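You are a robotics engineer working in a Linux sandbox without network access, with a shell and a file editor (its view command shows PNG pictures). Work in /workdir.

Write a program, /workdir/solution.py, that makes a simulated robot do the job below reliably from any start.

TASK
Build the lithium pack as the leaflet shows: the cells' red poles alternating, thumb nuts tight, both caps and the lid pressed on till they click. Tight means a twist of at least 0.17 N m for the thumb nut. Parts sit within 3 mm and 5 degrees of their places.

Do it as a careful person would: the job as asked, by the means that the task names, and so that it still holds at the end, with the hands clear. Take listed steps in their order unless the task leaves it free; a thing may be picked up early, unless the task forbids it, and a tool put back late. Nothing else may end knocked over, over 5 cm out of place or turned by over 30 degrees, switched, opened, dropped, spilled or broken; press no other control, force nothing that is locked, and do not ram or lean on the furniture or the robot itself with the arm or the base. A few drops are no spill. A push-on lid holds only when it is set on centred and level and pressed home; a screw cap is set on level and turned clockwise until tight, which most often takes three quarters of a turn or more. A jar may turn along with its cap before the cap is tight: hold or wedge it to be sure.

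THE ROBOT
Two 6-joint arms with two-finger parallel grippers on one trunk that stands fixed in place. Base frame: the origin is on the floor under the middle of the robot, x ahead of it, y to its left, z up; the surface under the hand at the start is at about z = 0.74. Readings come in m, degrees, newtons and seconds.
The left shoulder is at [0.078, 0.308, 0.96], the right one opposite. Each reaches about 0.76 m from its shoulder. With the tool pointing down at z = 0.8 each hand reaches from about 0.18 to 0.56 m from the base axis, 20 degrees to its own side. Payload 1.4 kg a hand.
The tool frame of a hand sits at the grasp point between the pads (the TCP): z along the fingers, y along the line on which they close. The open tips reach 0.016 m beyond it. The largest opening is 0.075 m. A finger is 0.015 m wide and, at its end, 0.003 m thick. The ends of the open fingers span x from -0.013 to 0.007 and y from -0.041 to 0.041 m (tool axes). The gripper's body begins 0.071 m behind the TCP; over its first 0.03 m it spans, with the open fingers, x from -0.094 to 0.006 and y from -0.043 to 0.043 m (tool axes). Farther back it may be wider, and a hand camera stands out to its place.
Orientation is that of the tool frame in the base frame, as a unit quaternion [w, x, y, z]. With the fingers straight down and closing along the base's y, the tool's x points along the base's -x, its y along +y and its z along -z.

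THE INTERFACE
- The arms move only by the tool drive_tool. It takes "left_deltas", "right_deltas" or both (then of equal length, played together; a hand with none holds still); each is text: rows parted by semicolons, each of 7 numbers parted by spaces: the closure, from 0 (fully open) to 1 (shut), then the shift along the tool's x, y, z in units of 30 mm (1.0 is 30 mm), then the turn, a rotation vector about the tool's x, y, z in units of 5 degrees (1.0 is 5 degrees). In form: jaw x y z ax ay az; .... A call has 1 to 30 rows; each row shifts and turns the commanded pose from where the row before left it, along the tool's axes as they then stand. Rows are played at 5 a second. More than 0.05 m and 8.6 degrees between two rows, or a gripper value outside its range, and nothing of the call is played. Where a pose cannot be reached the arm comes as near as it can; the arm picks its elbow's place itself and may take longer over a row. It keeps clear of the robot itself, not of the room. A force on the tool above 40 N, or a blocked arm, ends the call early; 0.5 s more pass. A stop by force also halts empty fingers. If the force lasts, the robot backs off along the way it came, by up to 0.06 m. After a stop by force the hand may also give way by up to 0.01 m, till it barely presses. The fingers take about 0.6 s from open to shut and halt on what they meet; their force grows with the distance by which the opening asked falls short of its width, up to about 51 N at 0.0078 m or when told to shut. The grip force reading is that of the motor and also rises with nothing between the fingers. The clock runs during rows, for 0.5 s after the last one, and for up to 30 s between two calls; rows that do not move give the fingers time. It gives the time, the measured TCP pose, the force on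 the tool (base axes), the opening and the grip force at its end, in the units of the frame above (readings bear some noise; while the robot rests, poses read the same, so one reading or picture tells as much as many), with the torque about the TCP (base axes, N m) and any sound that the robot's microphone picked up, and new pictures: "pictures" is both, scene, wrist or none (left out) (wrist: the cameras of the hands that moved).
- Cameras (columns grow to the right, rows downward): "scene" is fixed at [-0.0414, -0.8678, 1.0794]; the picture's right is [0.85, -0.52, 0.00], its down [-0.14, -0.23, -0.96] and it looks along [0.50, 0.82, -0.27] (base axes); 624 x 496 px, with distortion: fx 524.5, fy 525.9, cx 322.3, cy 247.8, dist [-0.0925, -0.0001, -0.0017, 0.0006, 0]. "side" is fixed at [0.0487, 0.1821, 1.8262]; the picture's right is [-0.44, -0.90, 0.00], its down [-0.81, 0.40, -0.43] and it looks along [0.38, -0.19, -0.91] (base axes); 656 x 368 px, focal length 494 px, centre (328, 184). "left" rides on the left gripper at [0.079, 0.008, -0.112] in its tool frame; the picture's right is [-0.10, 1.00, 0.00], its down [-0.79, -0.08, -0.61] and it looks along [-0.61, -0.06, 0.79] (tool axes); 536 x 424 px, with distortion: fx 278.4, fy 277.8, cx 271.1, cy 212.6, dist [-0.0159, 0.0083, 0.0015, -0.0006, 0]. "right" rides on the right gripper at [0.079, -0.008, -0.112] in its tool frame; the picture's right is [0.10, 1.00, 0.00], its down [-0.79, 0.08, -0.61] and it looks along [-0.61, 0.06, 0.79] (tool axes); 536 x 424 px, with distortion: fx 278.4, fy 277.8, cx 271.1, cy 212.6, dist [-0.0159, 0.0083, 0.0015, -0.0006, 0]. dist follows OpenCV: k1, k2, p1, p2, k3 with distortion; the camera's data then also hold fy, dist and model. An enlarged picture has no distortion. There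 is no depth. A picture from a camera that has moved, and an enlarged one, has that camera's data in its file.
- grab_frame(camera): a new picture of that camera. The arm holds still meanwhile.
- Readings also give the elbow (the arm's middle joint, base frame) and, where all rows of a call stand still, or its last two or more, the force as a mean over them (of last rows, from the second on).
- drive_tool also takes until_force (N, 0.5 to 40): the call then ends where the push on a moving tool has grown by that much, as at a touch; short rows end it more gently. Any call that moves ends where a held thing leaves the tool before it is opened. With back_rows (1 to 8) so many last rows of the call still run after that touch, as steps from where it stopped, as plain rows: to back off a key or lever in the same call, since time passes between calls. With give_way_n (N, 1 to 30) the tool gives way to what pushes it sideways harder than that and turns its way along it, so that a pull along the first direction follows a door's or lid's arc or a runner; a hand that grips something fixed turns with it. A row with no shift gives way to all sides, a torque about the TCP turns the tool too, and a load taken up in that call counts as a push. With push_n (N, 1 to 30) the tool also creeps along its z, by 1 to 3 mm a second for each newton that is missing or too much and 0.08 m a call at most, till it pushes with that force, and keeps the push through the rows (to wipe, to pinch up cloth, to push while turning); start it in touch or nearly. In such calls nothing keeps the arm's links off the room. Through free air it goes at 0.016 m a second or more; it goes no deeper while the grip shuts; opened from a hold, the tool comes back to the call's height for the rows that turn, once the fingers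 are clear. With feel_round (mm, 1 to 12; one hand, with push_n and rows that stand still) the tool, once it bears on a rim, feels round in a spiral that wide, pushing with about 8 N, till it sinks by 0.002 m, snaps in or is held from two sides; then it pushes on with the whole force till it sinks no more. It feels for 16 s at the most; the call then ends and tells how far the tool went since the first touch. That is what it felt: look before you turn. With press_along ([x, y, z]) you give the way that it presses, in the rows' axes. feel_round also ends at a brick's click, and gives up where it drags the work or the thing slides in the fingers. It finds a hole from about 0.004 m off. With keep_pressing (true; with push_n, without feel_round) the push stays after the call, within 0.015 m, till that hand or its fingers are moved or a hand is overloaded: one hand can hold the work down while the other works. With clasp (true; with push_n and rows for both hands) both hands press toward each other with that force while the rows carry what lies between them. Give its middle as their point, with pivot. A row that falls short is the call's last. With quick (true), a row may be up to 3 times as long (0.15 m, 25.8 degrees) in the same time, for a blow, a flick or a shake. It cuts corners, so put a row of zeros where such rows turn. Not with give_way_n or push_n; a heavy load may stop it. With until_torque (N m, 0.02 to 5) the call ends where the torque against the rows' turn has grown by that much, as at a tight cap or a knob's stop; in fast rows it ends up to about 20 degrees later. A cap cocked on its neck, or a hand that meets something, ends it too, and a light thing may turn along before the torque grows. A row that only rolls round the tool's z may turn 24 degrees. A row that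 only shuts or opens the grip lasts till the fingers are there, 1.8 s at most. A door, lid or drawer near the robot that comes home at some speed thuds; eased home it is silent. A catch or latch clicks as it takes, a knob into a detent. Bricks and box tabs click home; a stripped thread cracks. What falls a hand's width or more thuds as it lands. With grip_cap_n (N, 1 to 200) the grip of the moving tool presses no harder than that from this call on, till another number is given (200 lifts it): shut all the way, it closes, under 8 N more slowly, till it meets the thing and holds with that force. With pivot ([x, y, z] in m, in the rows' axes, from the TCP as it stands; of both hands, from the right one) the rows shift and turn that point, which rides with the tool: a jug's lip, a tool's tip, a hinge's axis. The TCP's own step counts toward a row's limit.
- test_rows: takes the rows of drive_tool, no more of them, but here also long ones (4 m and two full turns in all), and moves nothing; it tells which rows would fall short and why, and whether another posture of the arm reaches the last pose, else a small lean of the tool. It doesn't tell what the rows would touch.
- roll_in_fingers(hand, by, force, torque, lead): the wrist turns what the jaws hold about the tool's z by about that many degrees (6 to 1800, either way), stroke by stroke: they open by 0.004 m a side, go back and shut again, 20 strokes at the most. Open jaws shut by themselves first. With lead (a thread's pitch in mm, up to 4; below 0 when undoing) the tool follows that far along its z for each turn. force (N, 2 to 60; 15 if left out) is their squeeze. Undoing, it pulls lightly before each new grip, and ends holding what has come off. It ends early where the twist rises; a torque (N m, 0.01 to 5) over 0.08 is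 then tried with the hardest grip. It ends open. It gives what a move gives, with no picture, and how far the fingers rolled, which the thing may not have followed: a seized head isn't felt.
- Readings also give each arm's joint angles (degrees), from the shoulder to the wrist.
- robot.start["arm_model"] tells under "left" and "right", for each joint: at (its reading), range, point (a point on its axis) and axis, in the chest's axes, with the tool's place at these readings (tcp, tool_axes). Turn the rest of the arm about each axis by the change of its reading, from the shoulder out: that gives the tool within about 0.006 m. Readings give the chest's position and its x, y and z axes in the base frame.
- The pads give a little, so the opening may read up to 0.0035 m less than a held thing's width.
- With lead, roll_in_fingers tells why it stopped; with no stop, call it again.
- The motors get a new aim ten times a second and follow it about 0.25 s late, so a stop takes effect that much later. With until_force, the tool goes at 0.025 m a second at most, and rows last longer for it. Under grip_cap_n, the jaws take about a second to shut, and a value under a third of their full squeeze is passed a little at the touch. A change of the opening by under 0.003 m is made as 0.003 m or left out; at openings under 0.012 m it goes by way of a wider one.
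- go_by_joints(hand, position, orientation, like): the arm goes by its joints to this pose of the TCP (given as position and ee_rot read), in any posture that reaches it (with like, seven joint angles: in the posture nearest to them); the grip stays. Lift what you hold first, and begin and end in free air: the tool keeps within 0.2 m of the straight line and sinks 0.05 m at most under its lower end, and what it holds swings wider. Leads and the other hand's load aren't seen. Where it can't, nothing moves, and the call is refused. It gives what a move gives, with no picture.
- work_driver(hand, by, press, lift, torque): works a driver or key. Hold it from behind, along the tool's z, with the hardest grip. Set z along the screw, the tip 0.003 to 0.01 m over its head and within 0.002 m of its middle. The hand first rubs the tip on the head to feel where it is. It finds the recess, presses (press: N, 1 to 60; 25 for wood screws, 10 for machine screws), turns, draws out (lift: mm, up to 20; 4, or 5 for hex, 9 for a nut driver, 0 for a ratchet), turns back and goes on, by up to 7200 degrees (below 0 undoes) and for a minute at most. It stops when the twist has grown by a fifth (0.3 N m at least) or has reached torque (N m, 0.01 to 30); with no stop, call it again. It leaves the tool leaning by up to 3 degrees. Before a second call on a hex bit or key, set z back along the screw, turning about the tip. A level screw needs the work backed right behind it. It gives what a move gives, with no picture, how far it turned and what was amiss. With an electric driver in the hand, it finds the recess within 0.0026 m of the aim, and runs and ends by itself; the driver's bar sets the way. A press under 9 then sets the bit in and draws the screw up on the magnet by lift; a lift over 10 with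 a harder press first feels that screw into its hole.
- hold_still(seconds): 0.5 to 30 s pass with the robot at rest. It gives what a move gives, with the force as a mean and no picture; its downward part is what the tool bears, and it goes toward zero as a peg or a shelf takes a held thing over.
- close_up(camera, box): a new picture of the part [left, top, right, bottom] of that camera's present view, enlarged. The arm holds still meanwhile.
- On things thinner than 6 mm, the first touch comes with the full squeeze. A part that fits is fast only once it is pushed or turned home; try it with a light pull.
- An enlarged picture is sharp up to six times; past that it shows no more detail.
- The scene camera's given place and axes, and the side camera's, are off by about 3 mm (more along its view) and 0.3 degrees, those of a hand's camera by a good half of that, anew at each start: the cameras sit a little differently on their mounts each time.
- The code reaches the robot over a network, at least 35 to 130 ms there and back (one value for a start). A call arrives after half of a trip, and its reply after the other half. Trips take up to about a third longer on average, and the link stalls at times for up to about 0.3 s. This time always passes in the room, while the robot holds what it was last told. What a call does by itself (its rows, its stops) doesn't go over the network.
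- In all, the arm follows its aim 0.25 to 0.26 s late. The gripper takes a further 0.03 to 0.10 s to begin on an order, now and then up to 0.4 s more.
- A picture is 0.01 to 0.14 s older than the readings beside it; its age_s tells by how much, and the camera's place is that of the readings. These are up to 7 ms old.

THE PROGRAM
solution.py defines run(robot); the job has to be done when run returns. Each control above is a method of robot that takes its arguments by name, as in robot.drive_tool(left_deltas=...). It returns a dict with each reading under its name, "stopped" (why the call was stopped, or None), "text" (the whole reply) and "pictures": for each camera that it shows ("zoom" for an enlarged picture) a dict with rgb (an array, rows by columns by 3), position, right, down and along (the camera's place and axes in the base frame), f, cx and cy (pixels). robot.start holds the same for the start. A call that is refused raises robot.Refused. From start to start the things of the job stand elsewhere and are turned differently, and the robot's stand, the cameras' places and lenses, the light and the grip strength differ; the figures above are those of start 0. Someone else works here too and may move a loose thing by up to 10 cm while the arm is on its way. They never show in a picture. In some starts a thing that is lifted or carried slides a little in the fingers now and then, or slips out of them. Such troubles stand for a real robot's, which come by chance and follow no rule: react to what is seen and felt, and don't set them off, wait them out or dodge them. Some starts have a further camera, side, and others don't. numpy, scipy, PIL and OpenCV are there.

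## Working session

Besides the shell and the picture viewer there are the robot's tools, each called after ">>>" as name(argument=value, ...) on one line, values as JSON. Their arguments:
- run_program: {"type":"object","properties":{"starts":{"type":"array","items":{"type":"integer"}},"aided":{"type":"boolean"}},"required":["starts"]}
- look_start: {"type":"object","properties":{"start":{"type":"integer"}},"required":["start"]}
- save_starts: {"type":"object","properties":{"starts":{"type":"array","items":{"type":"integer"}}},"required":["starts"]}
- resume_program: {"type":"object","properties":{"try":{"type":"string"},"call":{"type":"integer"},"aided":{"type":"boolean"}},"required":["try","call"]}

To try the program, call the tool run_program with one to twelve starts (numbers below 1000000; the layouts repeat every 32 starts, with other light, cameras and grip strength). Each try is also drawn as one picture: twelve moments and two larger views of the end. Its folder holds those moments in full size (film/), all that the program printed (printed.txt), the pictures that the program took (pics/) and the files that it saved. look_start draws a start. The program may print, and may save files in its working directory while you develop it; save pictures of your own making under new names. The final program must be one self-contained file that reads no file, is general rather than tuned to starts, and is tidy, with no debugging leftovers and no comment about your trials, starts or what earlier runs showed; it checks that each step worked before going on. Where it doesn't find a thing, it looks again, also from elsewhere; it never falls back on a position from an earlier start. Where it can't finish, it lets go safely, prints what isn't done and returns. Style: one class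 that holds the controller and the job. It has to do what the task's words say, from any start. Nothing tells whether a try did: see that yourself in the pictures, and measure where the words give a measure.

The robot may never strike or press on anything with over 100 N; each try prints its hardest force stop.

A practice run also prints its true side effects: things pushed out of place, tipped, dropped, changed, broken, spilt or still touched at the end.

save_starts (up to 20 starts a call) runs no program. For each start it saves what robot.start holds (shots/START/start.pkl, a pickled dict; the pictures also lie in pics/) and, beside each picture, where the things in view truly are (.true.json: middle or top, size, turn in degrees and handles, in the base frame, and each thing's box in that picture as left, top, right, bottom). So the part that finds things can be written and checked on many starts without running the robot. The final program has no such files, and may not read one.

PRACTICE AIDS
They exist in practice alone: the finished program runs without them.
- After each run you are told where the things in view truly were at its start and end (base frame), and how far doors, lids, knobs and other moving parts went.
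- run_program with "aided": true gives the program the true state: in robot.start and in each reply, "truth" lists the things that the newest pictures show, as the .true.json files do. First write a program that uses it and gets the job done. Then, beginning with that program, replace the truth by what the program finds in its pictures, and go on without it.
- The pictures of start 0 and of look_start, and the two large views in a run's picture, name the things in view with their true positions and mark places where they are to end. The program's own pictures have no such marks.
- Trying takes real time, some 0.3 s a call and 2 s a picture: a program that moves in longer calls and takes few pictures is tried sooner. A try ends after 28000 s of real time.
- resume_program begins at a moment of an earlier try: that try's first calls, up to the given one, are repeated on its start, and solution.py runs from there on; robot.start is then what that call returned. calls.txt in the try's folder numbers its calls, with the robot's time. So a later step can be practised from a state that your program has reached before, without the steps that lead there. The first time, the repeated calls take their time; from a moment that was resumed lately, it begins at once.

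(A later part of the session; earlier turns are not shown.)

```bash
cd /workdir && cat src/80_job.py src/90_run.py
```

```text
    # ------------------------------------------------------------ looking again

    def look_at(self, point):
        """Takes a picture of a point from a viewpoint chosen by chance among the easy ones."""
        yaws, tilts, ranges = np.array(list(product(np.arange(-90, 91, 30) * DEG, np.arange(0, 46, 15) * DEG, (0.24, 0.3, 0.36)))).T
        views = []
        for hand in self.hands:
            x, y, _ = point - hand.base
            poses = (planar(*point, np.arctan2(y, x) + yaws) @ rigid(turn=-tilts[:, None] * Y) @ DOWN
                     @ rigid(-hand.mount[:3, 3] - np.outer(ranges, (-0.3, 0, 0.95))))
            good = (leeway(self.reach(hand, poses)) > 3 * DEG) & (self.clearance(poses, hand_balls(WIDEST)) > 0.03) & (poses[:, 2, 3] > TABLE + 0.15)
            costs = 6 * ranges + tilts + 4 * norm(poses[:, :3, 3] - hand.pose[:3, 3], axis=1) + self.dice.uniform(0, 1.5, len(poses))
            views += [Record(cost=cost, hand=hand, pose=pose) for cost, pose in zip(costs[good], poses[good])]
        if views:
            best = min(views, key=by_cost)
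            self.employ(best.hand)
            self.set_jaws(best.hand, WIDEST)
            self.travel(best.hand, best.pose)
            return self.look(best.hand)

    def search(self, wanted):
        """Looks for missing things wherever they are likeliest: near their last trace, and where no picture has shown the table."""
        spots = np.stack(np.meshgrid(np.arange(self.table[0, 0] - 0.02, 0.7, 0.02), np.arange(-0.7, 0.7, 0.02), TABLE), -1)[:, :, 0]
        odds = 0.2 + (abs(spots[..., 1] - self.table[:, 1].mean()) < np.ptp(self.table[:, 1]) / 2 + 0.05)
        for trace in [thing.trace for thing in wanted if not thing.known and thing.trace is not None]:
            odds += 100 * np.exp(-norm(spots[..., :2] - trace, axis=2) / 0.06)
        for _ in range(20):
            if all(thing.known for thing in wanted):
                return
            point = spots.reshape(-1, 3)[cv2.GaussianBlur(odds, (0, 0), 1.5).argmax()]
            view = self.look_at(point)
            odds *= np.where(norm(spots - point, axis=2) < 0.05, 0.6, 1)
            if view:
                seen = apply(inv(view.hand.camera), spots)
                hidden, inside = pick(self.widen(self.hidden(view, None, False), 8), project(view.lens, seen))
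                odds *= np.where(inside & ~hidden & (norm(seen, axis=2) < 0.45), 0.2, 1)
        for thing in wanted:
            thing.trace = None

    def watch(self, hand, thing):
        """Takes a picture in which a thing has to show, unless it is hidden."""
        for _ in range(2):
            view = self.look(hand)
            if thing.known and not thing.misses:
                return view
        if thing.parent is None or thing.misses > 5 and thing.parent not in self.hands:
            self.forget(thing)
        raise RuntimeError(f"the {thing.kind} is not where it should be")

    def line_up(self, hand, thing, target, slack, point=np.eye(4)):
        """Nudges and looks in turn until the tool is at a pose that depends on what is seen."""
        for _ in range(4):
            self.settle(hand, target(), slack, point)
            self.watch(hand, thing)
            if self.near(hand, target(), 1.3 * slack, point):
                return
        if not self.near(hand, target(), slack + 3 * MM, point):
            raise RuntimeError(f"the {hand.name} hand does not line up on the {thing.kind}")

    # ------------------------------------------------------------ taking and putting

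    def take(self, move):
        """Grips a thing, having made sure by sight that it is still there and the fingers are free."""
        hand, thing, grip = move.hand, move.thing, GRIPS[move.thing.kind]
        width, skew, planned = grip.widths[move.grasp], twist(inv(move.take) @ move.skew @ move.take), self.world(thing)
        opening = opening_for(thing.kind, width, move.skew)

        def grasp(height=0.0):
            return raised(self.world(thing) @ move.skew @ move.take, height)

        self.tried.append(grasp())
        self.employ(hand)
        self.set_jaws(hand, opening)
        self.travel(hand, self.above(hand, grasp(grip.bite + LIFT), 0.012))
        view = self.watch(hand, thing)
        if thing.kind == "cell" and not thing.parent:
            self.face(thing, [view])
        shift = twist(inv(planned) @ self.world(thing))
        if norm(shift[:3]) > 0.015 or norm(shift[3:]) > 10 * DEG or self.clearance(grasp()[None], hand_balls(opening), [thing])[0] < -MM:
            raise RuntimeError(f"things have moved round the {thing.kind}")
        self.line_up(hand, thing, lambda: grasp(grip.bite + 0.006), 1.5 * MM)
        self.glide(hand, grasp())
        self.line_up(hand, thing, grasp, 1.2 * MM)
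        self.set_jaws(hand, 0)
        if abs(hand.opening + MM - width) > 0.004 + 0.005 * grip.hinged[move.grasp] + 0.03 * norm(skew[3:]):
            self.set_jaws(hand, max(opening, hand.opening + 0.008))
            self.glide(hand, grasp(grip.bite + LIFT))
            if not thing.parent:
                self.forget(thing)
            raise RuntimeError(f"the fingers missed the {thing.kind}")
        if norm(skew) > 0.01:
            self.attach(thing, hand, inv(move.take), adjoint(move.take) @ (scatter(3, 1, 3, 2, 3, 2) + np.outer(skew, skew) / 9) @ adjoint(move.take).T)
        else:
            kept = np.array([1, 0, 1, 0, 1, thing.kind in ROUND])
            self.hand_over(thing, hand, inv(move.take), kept, scatter(0.3, 0.2, 0.3, 0.4, 0.5, 0.3), move.take)
        hand.held, thing.grasp = thing, move.grasp

    def lift(self, hand, height):
        """Takes up the held thing's weight, goes straight up and sees that it comes along."""
        hand.weight = GRIPS[hand.held.kind].weight
        self.glide(hand, self.above(hand, self.tool_at(hand, hand.wanted), height))
        self.watch(hand, hand.held)

    def release(self, hand, parent, level=None):
        """Lets the held thing's weight down and opens the fingers; it then rests upright, or as in a given pose."""
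        thing = hand.held
        self.relax(hand)
        if level is None:
            level = (inv(parent.pose) if parent else np.eye(4)) @ self.world(thing)
            level = planar(*level[:2, 3], level[2, 3] if parent else TABLE, heading(level))
        self.set_jaws(hand, opening_for(thing.kind, GRIPS[thing.kind].widths[thing.grasp]))
        self.hand_over(thing, parent, level, np.array([1, 1, parent is not None, 0, 0, 1]),
                       scatter(0.6, 0.6, 0.6 * bool(parent), 0.3, 0.3, 1), rigid(turn=-twist(level)[3:]))
        hand.held = None

    def withdraw(self, hand, thing):
        """Draws the open fingers clear of a thing and sees that it stays."""
        self.glide(hand, self.above(hand, hand.pose, GRIPS[thing.kind].bite + LIFT))
        self.watch(hand, thing)

    def set_down(self, move):
        """Puts the held thing on a free spot of the table."""
        hand, thing = move.hand, move.thing
        spot = move.spot @ move.put @ inv(GRIPS[thing.kind].poses[move.grasp]) @ self.turn_of(thing)
        self.travel(hand, raised(spot, 0.025) @ inv(thing.pose))
        self.look(hand)
        if any(apart(thing.kind, spot, other.kind, self.world(other)) < 0.005 for other in self.others(thing)):
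            raise RuntimeError("the spot on the table is taken")
        self.settle(hand, raised(spot, 0.006) @ inv(thing.pose), 3 * MM, thing.pose)
        self.glide(hand, raised(spot, -0.004) @ inv(thing.pose), 0.005)
        if (self.world(thing) - spot)[2, 3] > 0.009:
            self.tried.append(hand.pose)
            self.lift(hand, 0.03)
            raise RuntimeError("something lies on the spot on the table")
        self.release(hand, None, spot)
        self.withdraw(hand, thing)

    @staticmethod
    def turn_of(thing):
        """Which of its like-looking turns a thing has in the fingers."""
        grip = GRIPS[thing.kind]
        turn = heading(grip.poses[thing.grasp] @ thing.pose)
        return planar(0, 0, 0, turn if thing.kind in ROUND else np.round(turn / np.pi) * np.pi)

    def offset(self, seat, part):
        """How far a part is off a seat: sideways, upwards and by its tilt."""
        pose = inv(self.case.pose @ self.goal(seat)) @ self.world(part)
        return norm(pose[:2, 3]), pose[2, 3], np.arccos(min(pose[2, 2], 1))

    def insert(self, move, seat):
        """Lines the held part up over its seat and lowers it in; where it lands on the rim, it tries round about."""
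        hand, part, grip = move.hand, move.thing, GRIPS[seat.kind]
        turn, aside = move.put @ inv(grip.poses[move.grasp]), np.zeros(3)

        def tool(height):
            return self.case.pose @ rigid(aside + height * Z) @ self.goal(seat) @ turn @ self.turn_of(part) @ inv(part.pose)

        self.tried.append(tool(0))
        self.travel(hand, self.above(hand, tool(grip.rise), 0.01))
        self.watch(hand, self.case)
        for aside in ROUND_ABOUT:
            self.line_up(hand, part, lambda: tool(grip.entry + HOVER), 0.6 * MM, part.pose)
            self.glide(hand, tool(max(grip.entry - 0.015, -0.004)), 0.005)
            if self.offset(seat, part)[1] < grip.entry - 0.0035:
                seat.part, self.clicked = part, False
                return self.glide(hand, tool(-0.003))
            self.watch(hand, part)
        self.lift(hand, grip.rise - grip.entry)
        raise RuntimeError(f"the {part.kind} does not go in")

    def fasten(self, hand, seat):
        """Makes the part in a seat fast, lets go and checks how it sits."""
        part = seat.part
        if seat.kind == "nut":
            self.tighten(hand, seat)
        else:
            self.press_home(hand, seat)
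            self.release(hand, self.case)
        self.withdraw(hand, part)
        self.inspect(seat)

    def inspect(self, seat):
        """A seat is done if its part is fast and in place; a part that is beside it or on its rim counts as loose again."""
        aside, up, tilt = self.offset(seat, seat.part)
        seat.done = seat.fast and aside < 4 * MM and up < 3 * MM and tilt < 5 * DEG
        if aside > 6 * MM or up > GRIPS[seat.kind].entry - 2 * MM:
            seat.part, seat.fast = None, False

    def press_home(self, hand, seat):
        """Presses a part down: a loose fit lightly, a push fit ever harder until it clicks."""
        if seat.kind not in CLICKING:
            self.bear(hand, -3.0)
            seat.fast = True
        for force in (8, 14, 20, 24, 28):
            if not seat.fast:
                try:
                    self.bear(hand, -force)
                finally:
                    seat.fast = self.clicked

    def swing(self, hand, nut, tool, sense, widest, **options):
        """Turns the tool round a nut, clockwise for sense 1, as far as the arm can follow."""
        axis = rigid(self.world(nut)[:3, 3])
        tools = axis @ planar(0, 0, 0, -sense * np.arange(0, widest, 4) * DEG) @ inv(axis) @ tool
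        path = self.reach(hand, tools)
        free = (leeway(path) > min(5 * DEG, leeway(path[0]) - DEG)) & (self.clearance(tools, hand_balls(hand.opening), [nut]) > -MM)
        return self.follow(hand, path[:2 + np.r_[free[2:], False].argmin()], **options)

    def tighten(self, hand, seat):
        """Screws a nut down stroke by stroke, until two strokes in a row end at the twist that makes it tight."""
        nut, stops = seat.part, 0

        def grasp():
            return planar(*self.world(nut)[:3, 3], heading(self.tool_at(hand, hand.wanted) @ inv(ON_NUT))) @ ON_NUT

        for _ in range(16):
            stopped = self.swing(hand, nut, self.tool_at(hand, hand.wanted), 1, 250, until_torque=TIGHT)["stopped"]
            stops = stops + 1 if "torque" in str(stopped) else 0
            if hand.held:
                self.release(hand, self.case)
            else:
                self.set_jaws(hand, opening_for("nut", GRIPS["nut"].widths[0]))
            self.loosen(nut, scatter(0, 0, 0.7, 0, 0, 0))
            if stops == 2:
                seat.fast = True
                return
            self.swing(hand, nut, grasp(), -1, 60 if stops else 250)
            self.line_up(hand, nut, grasp, 1.5 * MM)
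            self.set_jaws(hand, 0)

    # ------------------------------------------------------------ the job

    def carry(self, move):
        if not move.hand.held:
            grip, in_case = GRIPS[move.thing.kind], move.thing.parent is self.case
            self.take(move)
            self.lift(move.hand, max(grip.bite + LIFT, in_case * grip.rise))

    def shift(self, move):
        if np.isinf(move.cost):
            raise RuntimeError("there is no free spot in reach")
        if GRIPS[move.thing.kind].hinged[move.grasp]:
            return self.stand_up(move)
        self.carry(move)
        self.set_down(move)

    def stand_up(self, move):
        """Hinges a flat cell up by its studs, lets go and looks how it stands."""
        hand, cell = move.hand, move.thing
        self.take(move)
        self.forget(cell)
        hand.held, cell.trace = None, move.spot[:2, 3]
        self.follow(hand, self.reach(hand, move.tools @ inv(move.tools[0]) @ hand.pose), 0.01)
        self.relax(hand)
        self.set_jaws(hand, WIDEST)
        self.glide(hand, self.above(hand, hand.pose, 0.03))
        self.look(hand)
        self.search([cell])

    def slide_case(self, move):
        hand = move.hand
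        self.take(move)
        tools = move.spot @ inv(move.spot[0]) @ hand.pose
        self.follow(hand, self.reach(hand, tools), 0.012)
        self.settle(hand, tools[-1], 4 * MM, self.case.pose, 6 * DEG)
        self.release(hand, None)
        self.loosen(self.case, scatter(3, 3, 0, 0, 0, 2))
        self.withdraw(hand, self.case)

    def bring_case(self):
        """One step towards having the case where the hands reach all its seats; True once it is there."""
        move = self.plan_case()
        if move is None:
            return True
        if not move.blockers:
            return self.slide_case(move)
        for thing in move.blockers:
            self.shift(self.relay(thing, keep_off=[("case", pose, 0.04) for pose in move.spot]))

    def make_room(self):
        """One step towards clearing away the small parts that the cells would hem in; True once there are none."""
        pack = [Record(kind="pack", parent=None, pose=self.case.pose)]
        for part in self.loose():
            if part.kind in SMALL and np.min(self.takes(part, self.loose(), pack)[0]) > np.min(self.takes(part, self.loose())[0]) + RELAY:
                move = self.relay(part)
                if np.isfinite(move.cost):
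                    return self.shift(move)
        return True

    def fill(self, seat):
        """One step towards filling a seat; True once it is filled."""
        if seat.part:
            self.inspect(seat)
        move = None if seat.done else self.plan(seat)
        if seat.done:
            return True
        if move is None:
            if self.bring_case():
                for part in self.loose(seat.kind):
                    self.forget(part)
                self.search(self.of_kind(seat.kind))
        elif seat.part:
            self.take(move)
            self.fasten(move.hand, seat)
        elif move.spot is None:
            self.carry(move)
            self.insert(move, seat)
            self.fasten(move.hand, seat)
        else:
            self.shift(move)
        return seat.done

    def empty(self, hand):
        """Lets go of what a hand holds: where it stands if it stands, else on a free spot of the table."""
        thing = hand.held
        self.drive(hand, np.zeros((2, 6)))
        if hand.opening < GRIPS[thing.kind].widths[thing.grasp] - 0.005:
            hand.held, hand.weight = None, 0.0
            self.forget(thing)
        elif thing is self.case or any(seat.part is thing for seat in self.seats):
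            self.release(hand, None if thing is self.case else self.case)
            self.withdraw(hand, thing)
        else:
            self.shift(self.relay(thing))

    def recover(self):
        """Frees the hands after a mishap, and looks for what is lost."""
        for hand in self.hands:
            if hand.held:
                self.empty(hand)
            elif hand.jaw == 1:
                self.set_jaws(hand, hand.opening + 0.01)
        self.search([thing for thing in self.things if not thing.known and thing.trace is not None])

    def persist(self, step, *arguments):
        """Repeats a step until it reports success, with a recovery after each mishap."""
        trouble = None
        for _ in range(14):
            try:
                if trouble:
                    self.recover()
                trouble = None
                if step(*arguments):
                    return
            except RuntimeError as error:
                trouble = error
        raise RuntimeError(trouble or "a part is missing or out of reach")

    def clear_hands(self):
        for hand in self.hands:
            if hand.held:
                self.empty(hand)
            self.park(hand)
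        return True

    def build(self):
        try:
            self.survey()
            self.search(self.things)
            if not self.case.known:
                raise RuntimeError("the case is not to be found")
            self.persist(self.bring_case)
            self.persist(self.make_room)
            for seat in self.seats:
                self.persist(self.fill, seat)
        except (RuntimeError, self.robot.Refused) as error:
            print(f"Stopped, as {error}. Not done:", ", ".join(seat.name for seat in self.seats if not seat.done))
        try:
            self.persist(self.clear_hands)
        except (RuntimeError, self.robot.Refused) as error:
            print(f"The hands are not clear, as {error}.")

def run(robot):
    PackBuilder(robot).build()
```

```bash
cd /workdir && cp -r src src_v3 && cat ed.py && cat t41.py && cat t22.py | head -60 && cat devrun.py
```

```text
"""tiny edit helper: sub(file, old, new); cut(file, first, last_exclusive, new)"""
def sub(f,old,new):
    p=f'/workdir/src/{f}.py'; s=open(p).read(); assert s.count(old)==1,(f,old,s.count(old)); open(p,'w').write(s.replace(old,new))
def cut(f,a,b,new):
    p=f'/workdir/src/{f}.py'; s=open(p).read(); assert s.count(a)==1,(f,a,s.count(a)); i=s.index(a); j=s.index(b,i+1) if b else len(s)
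    open(p,'w').write(s[:i]+new+s[j:])
"""offline: righting chains from random fallen poses"""
from off import *
from multiprocessing import Pool
def one(k):
    b,_=pickle.load(open(f'tmp/made{k}.pkl','rb')); rng=np.random.default_rng(k); out=[]
    m=b.plan_case()
    if m:
        for t in m.blockers: t.known=False
        b.case.pose=m.spot[-1]
    for kind in ('spacer','bar','nut','red cap'):
        seat=[s for s in b.seats if s.kind==kind][1%STOCK[kind]]; g=GRIPS[kind]
        if kind=='bar':
            for s,t in zip(b.seats[:7],b.of_kind('spacer')+b.of_kind('cell')): s.part=t; t.parent=b.case; t.pose=s.pose; s.done=True; t.known=True
            b.things[1].known=True
        parts=b.of_kind(kind); t=parts[0]; keep=[(p.known,p.pose,p.parent) for p in parts]
        for p in parts[1:]: p.known=False
        t.parent=None; t.known=True
        for r in (1,1,1,2)[:3+(kind in ROUND)]:
            while True:
                P=planar(*rng.uniform(*b.table),TABLE,rng.uniform(-3.2,3.2))@g.rests[r]
                if min(norm(P[:2,3]-h.base[:2]) for h in b.hands)<0.55 and all(apart(kind,P,o.kind,b.world(o))>0.015 for o in b.others(t)): break
            t.pose=P; s=f'{kind[:3]}{r}:'; t0=time.time()
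            for n in range(6):
                m=b.plan(seat)
                if m is None: s+=f'FAIL({t.pose[0,3]:.2f},{t.pose[1,3]:.2f})'; break
                tk=b.world(m.thing)@m.take
                if m.spot is None: s+='S%.0f'%np.degrees(np.arcsin(-m.put[2,0])); break
                s+=('' if m.thing is t else m.thing.kind)+m.hand.name[0]+str(int(np.argmax(GRIPS[m.thing.kind].rests[:,2,2]==np.round(m.spot[2,2])) if abs(m.spot[2,2])>0.5 else 1+(kind=='spacer' and abs(m.spot[2,1])>0.5)))+'>'
                m.thing.pose=m.spot
            out.append(s)
        for p,(a,c,d) in zip(parts,keep): p.known,p.pose,p.parent=a,c,d
    return f'{k}: '+' '.join(out)
if __name__=='__main__':
    with Pool(2) as pool:
        for r in pool.imap(one,[int(a) for a in sys.argv[1:]] or range(16)): print(r,flush=True)
"""offline: plan the whole job on made surveys"""
from off import *
from multiprocessing import Pool
def desc(m):
    t=np.degrees(np.arcsin(-m.take[2,0]))
    return f'{m.hand.name[0]}{t:.0f}'+(str(np.round(twist(m.skew)[4:]/DEG)) if norm(twist(m.skew))>0.01 else '')
def one(k):
    b,_=pickle.load(open(f'tmp/made{k}.pkl','rb')); out=[f'{k}: case ({b.case.pose[0,3]:.2f},{b.case.pose[1,3]:.2f},{yaw(b.case.pose):.0f})']; t0=time.time()
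    for s in b.seats: s.fast=False
    out.append('stay %.0f'%b.convenience(b.case.pose[None],0.002)[0])
    m=b.plan_case()
    if m:
        p=m.spot[-1]; d=twist(inv(b.case.pose)@p)
        out.append(f'-> ({p[0,3]:.2f},{p[1,3]:.2f},{yaw(p):.0f}) d={norm(d[:2])*1000:.0f} a={d[5]/DEG:.0f} {desc(m)} cost {b.convenience(p[None],0.002)[0]:.0f} blockers {[t.kind for t in m.blockers]}')
        for t in m.blockers:
            r=b.relay(t,keep_off=[('case',w,0.03) for w in m.spot])
            if np.isfinite(r.cost): t.pose=r.spot
            else: out.append('STUCK '+t.name)
        b.case.pose=p
    def shift(m): m.thing.parent=None; m.thing.pose=m.spot; out.append('room:'+m.thing.kind)
    b.shift=shift
    for n in range(8):
        if b.make_room(): break
    out.append('t=%.0f\n   '%(time.time()-t0))
    for seat in b.seats:
        s=seat.kind[:3]+':'
        for n in range(4):
            m=b.plan(seat)
            if m is None:
                ps=b.loose(seat.kind)
                s+='FAIL'+str([np.round(b.world(p)[:2,3],2).tolist()+[round(yaw(b.world(p)))] for p in ps])
                if ps: seat.part=ps[0]; ps[0].parent=b.case; ps[0].pose=b.goal(seat); seat.done=True
                break
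            if m.spot is None:
                seat.part=m.thing; m.thing.parent=b.case; m.thing.pose=b.goal(seat); seat.done=True; s+=desc(m); break
            m.thing.parent=None; m.thing.pose=m.spot; s+=('' if m.thing.kind==seat.kind else m.thing.kind)+desc(m)+'>'
        out.append(s)
    return ' '.join(out)+' t=%.0f'%(time.time()-t0)
if __name__=='__main__':
    with Pool(2) as pool:
        for r in pool.imap(one,[int(a) for a in sys.argv[1:]] or range(16)): print(r,flush=True)
"""development wrapper: logs, overlays, snapshots"""
import os; os.environ['OPENBLAS_NUM_THREADS']='1'
import sys, pickle, json, time, traceback, functools
import numpy as np, cv2
cv2.setNumThreads(1)
import pack
from pack import *
np.set_printoptions(precision=1,suppress=True,linewidth=200)
U=np.repeat([MM,DEG],3)
class Proxy:
    def __init__(s,robot,n=0):
        s.r=robot; s.n=n; s.start=robot.start; s.Refused=robot.Refused; s.t=robot.start.get('time',0); s.f=open('log.txt','a'); s.depth=0; s.last=None
    def log(s,*a):
        print(f'{s.n:4d} {s.t:6.1f}','  '*s.depth,*a,file=s.f,flush=True)
    def __getattr__(s,name):
        fn=getattr(s.r,name)
        def call(**k):
            s.n+=1
            r=fn(**k); s.t=r.get('time',s.t); s.last=r
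            txt=[l for l in r.get('text','').split('\n') if l and not l.startswith(('time','left_','right_','chest','left joints allow','right joints allow','stop'))]
            if name not in('grab_frame','close_up') and (txt or r.get('stopped')): s.log('!',name,{a:b for a,b in k.items() if 'deltas' not in a},str(r.get('stopped')).split(';')[0],txt)
            return r
        return call
def brief(a):
    if isinstance(a,Record):
        if hasattr(a,'name'): return a.name
        if hasattr(a,'take'): return f'[{a.hand.name} {a.thing.name} tilt {np.degrees(np.arcsin(-a.take[2,0])):.0f} g{a.grasp} cost {a.cost:.1f} skew {twist(a.skew)[3:]/DEG} spot {None if a.spot is None else np.round(a.spot.reshape(-1,4,4)[-1,:2,3],3).tolist()}]'
    if isinstance(a,(int,float,str)): return f'{a:.4g}' if isinstance(a,float) else str(a)
    return ''
def traced(name):
    def f(s,*a,**k):
        if not s.robot: return getattr(PackBuilder,name)(s,*a,**k)
        s.robot.log(name,*[brief(x) for x in a]); s.robot.depth+=1
        try: return getattr(PackBuilder,name)(s,*a,**k)
        except RuntimeError as e:
            if not getattr(e,'told',0): s.robot.log('TROUBLE',e); e.told=1
            raise
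        finally: s.robot.depth-=1
    return f
def overlay(b,view,scale=1.5):
    img=cv2.resize(view.raw,None,fx=scale,fy=scale,interpolation=cv2.INTER_CUBIC).copy()
    for t in b.others():
        pose=inv(view.hand.camera)@b.world(t)
        if pose[2,3]<0.02 or pose[2,3]>0.45: continue
        m=b.marks(view,t,pose,1)
        if m is None: continue
        px=(project(view.lens,apply(pose,m.points))+0.5)*scale-0.5
        col=(0,255,0) if t in view.seen else (255,0,255)
        for (x,y),s in zip(px,m.sharp):
            cv2.circle(img,(int(round(x*16)),int(round(y*16))),10 if s else 4,col if s else (0,200,255),-1,cv2.LINE_AA,4)
    return img
SHAPES={}
class Dev(PackBuilder):
    draw=True
    keep=True
    def __getstate__(s): return {k:v for k,v in s.__dict__.items() if k not in('robot','shapes','skins')}
    def __setstate__(s,d):
        s.__dict__.update(d); s.robot=None
        if not SHAPES: SHAPES.update(shapes={kind: assemble(solids) for kind, solids in SOLIDS.items()},skins={kind: skin(solids) for kind, solids in SOLIDS.items()})
        s.__dict__.update(SHAPES)
    def develop(s,hand,p):
        if s.keep and s.robot:
            os.makedirs('looks',exist_ok=True); q=dict(p); q['rgb']=cv2.imencode('.png',p['rgb'])[1]
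            pickle.dump((s,hand,q),open(f'looks/{s.robot.n:04d}.pkl','wb'))
        return super().develop(hand,p)
    def snap(s,tag):
        pickle.dump(s,open(f'state_{s.robot.n}.pkl','wb')); s.robot.log('SNAP',tag)
    def fill(s,seat):
        s.snap(seat.name); return traced('fill')(s,seat)
    def bring_case(s):
        s.snap('case'); return traced('bring_case')(s)
    def insert(s,move,seat):
        s.pending=(move,seat); s.snap('insert'); s.pending=None; return traced('insert')(s,move,seat)
    def fasten(s,hand,seat):
        s.pending=(hand,seat); s.snap('fasten'); s.pending=None; return traced('fasten')(s,hand,seat)
    def look(s,hand,*a,**k):
        t0=time.process_time(); v=super().look(hand,*a,**k)
        held=hand.held
        s.robot.log('look',hand.name,'cpu %.1f'%(time.process_time()-t0),'seen',' '.join(t.name.replace(' ','') for t in v.seen),'| missed',[t.name for t in s.things if t.misses or not t.known],
                    ('in hand %s'%(twist(held.pose@inv(s.turn_of(held))@GRIPS[held.kind].poses[held.grasp])/U) if held else ''))
        if s.draw:
            os.makedirs('ov',exist_ok=True); cv2.imwrite(f'ov/{s.robot.n:04d}.jpg',overlay(s,v)[:int(330*1.5),:,::-1])
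        return v
    def glide(s,hand,pose,*a,**k):
        r=super().glide(hand,pose,*a,**k)
        p=hand.held.pose if hand.held else np.eye(4)
        s.robot.log('glide miss',(hand.pose@p-pose@p)[:3,3]/MM,twist(inv(pose)@hand.pose)[3:]/DEG,'F',np.array(r[hand.name+'_force']),'z %.1f'%((hand.pose@p)[2,3]/MM-740))
        return r
    def set_jaws(s,hand,o):
        r=super().set_jaws(hand,o); s.robot.log('jaws %.1f -> %.1f'%(o/MM,hand.opening/MM),r[hand.name+'_gripper_force']); return r
    def withdraw(s,hand,t):
        traced('withdraw')(s,hand,t)
    def swing(s,hand,nut,tool,sense,*a,**k):
        j=hand.joints[5]; r=super().swing(hand,nut,tool,sense,*a,**k)
        s.robot.log('swing %.0f'%((hand.joints[5]-j)/DEG),'Mz',r[hand.name+'_moment'][2],'nut',(inv(s.case.pose)@s.world(nut))[:3,3]/MM); return r
    def inspect(s,seat):
        o=s.offset(seat,seat.part); super().inspect(seat); s.robot.log('INSPECT',seat.name,np.array(o)/[MM,MM,DEG],seat.fast,seat.done)
    def offset(s,seat,part):
        o=super().offset(seat,part)
        if part.parent in s.hands: s.robot.log('LANDED',seat.kind,(inv(s.case.pose)@s.world(part)-s.goal(seat))[:3,3]/MM,'tilt %.1f'%(o[2]/DEG),'in' if o[1]<GRIPS[seat.kind].entry-0.0035 else 'RIM')
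        return o
for name in 'stand_up anchor forget recover survey search look_at take lift set_down slide_case line_up travel bear release make_room empty'.split():
    setattr(Dev,name,traced(name))
def start(robot,resume=None):
    if resume:
        b=upgrade(pickle.load(open(resume,'rb'))); b.robot=Proxy(robot,int(resume.split('_')[-1][:-4]))
    else: b=Dev(Proxy(robot))
    return b
def guarded(b,fn):
    try: fn()
    except Exception:
        b.robot.log(traceback.format_exc()); print(traceback.format_exc()[-300:])
    b.snap('end')
def replay(run,n):
    """builder before look n of a run, and the view"""
    b,hand,p=pickle.load(open(f'/workdir/runs/{run}/looks/{n:04d}.pkl','rb')); p['rgb']=cv2.imdecode(p['rgb'],1)
    return upgrade(b),b.develop(hand,p)
def upgrade(b):
    b.__dict__.setdefault('tried',[])
    for t in b.things: t.__dict__.setdefault('lost',False); t.__dict__.setdefault('trace',None)
    for h in b.hands: h.__dict__.setdefault('adrift',False); h.__dict__.setdefault('posture',[0,5,0,95,76,90,0])
    return b
```

```bash
cd /workdir && cat t42.py t43.py top.py chaos.py dev_solution.py; ls runs | tail -30; df -h /workdir | tail -1
```

```text
from off import *
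import devrun
from devrun import replay, overlay
run=sys.argv[1]; name=sys.argv[2]; ims=[]
for n in map(int,sys.argv[3:]):
    b,v=replay(run,n); t=[t for t in b.things if t.name==name][0]
    b.prepare(v); 
    orig=b.align
    def al(view,thing,*a):
        f=orig(view,thing,*a); print(n,thing.name,None if f is None else (f.count,round(f.quality,2),round(f.weakest,2))); return f
    b.align=al
    print(b.track(v,t))
    ims.append(overlay(b,v))
cv2.imwrite('tmp/a.png',np.hstack(ims)[:,:,::-1])
from off import *
run=sys.argv[1]; ims=[]
have=sorted(int(f[:-4]) for f in os.listdir(f'runs/{run}/looks'))
for n in map(int,sys.argv[2:]):
    n=min(have,key=lambda h:abs(h-n))
    import devrun
    b,v=devrun.replay(run,n); im=cv2.resize(v.raw[:300],None,fx=1.0,fy=1.0,interpolation=cv2.INTER_CUBIC).copy()
    cv2.putText(im,str(n),(5,20),0,0.6,(255,255,0),2); ims.append(im)
while len(ims)%3: ims.append(0*ims[0])
cv2.imwrite('tmp/a.png',np.vstack([np.hstack(ims[i:i+3]) for i in range(0,len(ims),3)])[:,:,::-1])
"""top view of states: top.py RUN:n ..."""
from off import *
import devrun
COL={'case':(40,40,40),'rack':(120,70,30),'cell':(40,90,220),'lid':(30,140,80),'spacer':(200,180,30),'bar':(230,110,20),'nut':(160,140,20),'red cap':(220,20,20),'black cap':(0,0,0)}
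def state(spec):
    run,n=spec.split(':'); ns=sorted(int(f[6:-4]) for f in os.listdir(f'runs/{run}') if f.startswith('state_'))
    n=min(ns,key=lambda h:abs(h-int(n))); return devrun.upgrade(pickle.load(open(f'runs/{run}/state_{n}.pkl','rb'))),n
def draw(b,title='',extra=()):
    im=np.full((480,860,3),245,np.uint8); f=lambda p:np.int32(np.c_[430-p[:,1]*650,520-p[:,0]*650]*16)
    cv2.polylines(im,[f(np.array([[b.table[i,0],b.table[j,1]] for i,j in((0,0),(0,1),(1,1),(1,0))]))],True,(200,200,200),1,16,4)
    cv2.polylines(im,[f(np.array([[.165,-.45],[.165,.45]]))],False,(0,0,0),2,16,4)
    for h in b.hands:
        for r in(.485,.6): cv2.circle(im,tuple(f(h.base[None])[0]),int(r*650*16),(220,200,200),1,16,4)
    for kind,pose,name in [(t.kind,b.world(t),t.name.split()[-1]) for t in b.others()]+list(extra):
        for s in SOLIDS[kind]: cv2.polylines(im,[cv2.convexHull(f(apply(pose,s.corners)))],True,(220,0,0) if PAINTS[s.paint]=='red' else COL[kind],1,16,4)
        cv2.putText(im,name,tuple(f(pose[None,:3,3])[0]//16+[6,-6]),0,0.4,(200,0,200),1)
    cv2.putText(im,title,(5,15),0,0.5,(0,0,0),1); return im
if __name__=='__main__':
    ims=[]
    for spec in sys.argv[1:]:
        b,n=state(spec); ims.append(draw(b,f'{spec} ({n})'))
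    sheet(ims,2,'tmp/a.png')
"""practice only: lets go of carried parts at random, to exercise the recovery; nuts are only started, not tightened"""
from devrun import *
import devrun
class GiveUp(Exception): pass
class Chaos(Dev):
    p={'spacer':0.45,'cell':0.45,'bar':0.45,'nut':0.4,'red cap':0.5,'black cap':0.5,'lid':0.8}
    dropping=False; dropped=False; barren=0
    def travel(s,hand,pose):
        s.dropping=bool(hand.held) and not s.dropped and s.luck.random()<s.p.get(hand.held.kind,0)*(1 if s.inserting else 0.3)
        try: return super().travel(hand,pose)
        finally: s.dropping=False
    def insert(s,move,seat):
        s.inserting=True
        try: return super().insert(move,seat)
        finally: s.inserting=False
    def drive(s,hand,steps,**o):
        if not s.dropping or len(steps)<3: return super().drive(hand,steps,**o)
        s.dropping=False; s.dropped=True; k=int(s.luck.integers(1,len(steps)+1)); steps=list(steps)[:k+2]
        while len(steps)>28: super().drive(hand,steps[:20]); steps=steps[20:]; k-=20
        steps+=[np.zeros(6)]*(k+3-len(steps)); jaw=1-(hand.opening+0.012)/WIDEST
        rows=";".join(" ".join(f"{v:.5f}" for v in [1 if i<k else max(jaw,0),*(st/np.repeat([30*MM,5*DEG],3))]) for i,st in enumerate(steps))
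        s.note(hand,s.robot.drive_tool(**{hand.name+'_deltas':rows})); hand.adrift=True; hand.wanted=hand.joints
        s.robot.log('DROP',hand.held.name,s.world(hand.held)[:3,3]/MM,'in case',(inv(s.case.pose)@s.world(hand.held))[:3,3]/MM)
        super().drive(hand,np.zeros((4,6)))
        raise RuntimeError('the held thing left the tool')
    def tighten(s,hand,seat):
        s.swing(hand,seat.part,s.tool_at(hand,hand.wanted),1,100,until_torque=TIGHT); s.release(hand,s.case); seat.fast=True
    def inspect(s,seat):
        super().inspect(seat)
        if seat.kind=='nut' and seat.part: seat.done=seat.fast
    def search(s,wanted):
        super().search(wanted)
        for t in wanted:
            if t.known and t.parent is None and s.table is not None and t.kind in GRIPS and len(wanted)<8 and t.pose[2,2]<0.99 or t.known and t.parent is None and t.pose[2,3]>TABLE+0.045: s.robot.log('RESTS',t.name,t.pose[:3,3]/MM,'axis',t.pose[:3,2])
    def fill(s,seat):
        if s.plan(seat) is None:
            s.barren+=1
            if s.barren>2: raise GiveUp()
        return super().fill(seat)
    def goal(s,seat):
        for o in s.seats:
            if o.kind=='cell' and o.part is None and seat.kind in SMALL: o.part=Record(pose=o.pose)
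        return super().goal(seat)
    def build(s):
        s.luck=np.random.default_rng(int(os.getcwd().split('_start')[-1])+int(os.path.basename(os.getcwd())[:3])*1000); s.inserting=False
        s.survey(); s.search(s.things); s.persist(s.bring_case); s.persist(s.make_room); failed=[]
        for seat in s.seats:
            if seat.kind in SMALL and any(f.kind in('cell','bar') and f.kind!=seat.kind and abs(f.pose[0,3]-seat.pose[0,3])<0.03 for f in failed): continue
            s.barren=0; s.dropped=False
            try: s.persist(s.fill,seat)
            except (RuntimeError,GiveUp) as e:
                s.robot.log('GIVEUP',seat.name,e); failed.append(seat); print('gave up',seat.name)
                for t in s.of_kind(seat.kind):
                    if not t.known: s.things.remove(t); break
        s.persist(s.clear_hands)
def run(robot):
    b=Chaos(Proxy(robot)); guarded(b,b.build)
import sys; sys.path.insert(0,'/workdir')
import devrun
def run(robot):
    b=devrun.start(robot); devrun.guarded(b,b.build)
024_start0
024_start1
024_start2
024_start3
024_start4
024_start5
024_start6
024_start7
025_start2
026_start2
027_start2
028_start10
028_start11
028_start12
028_start13
028_start14
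028_start15
028_start8
028_start9
029_start11
030_start11
031_start11
032_start32
032_start33
032_start34
032_start35
032_start36
032_start37
032_start38
032_start39
/dev/vda        252G   12G   70G  15% /
```

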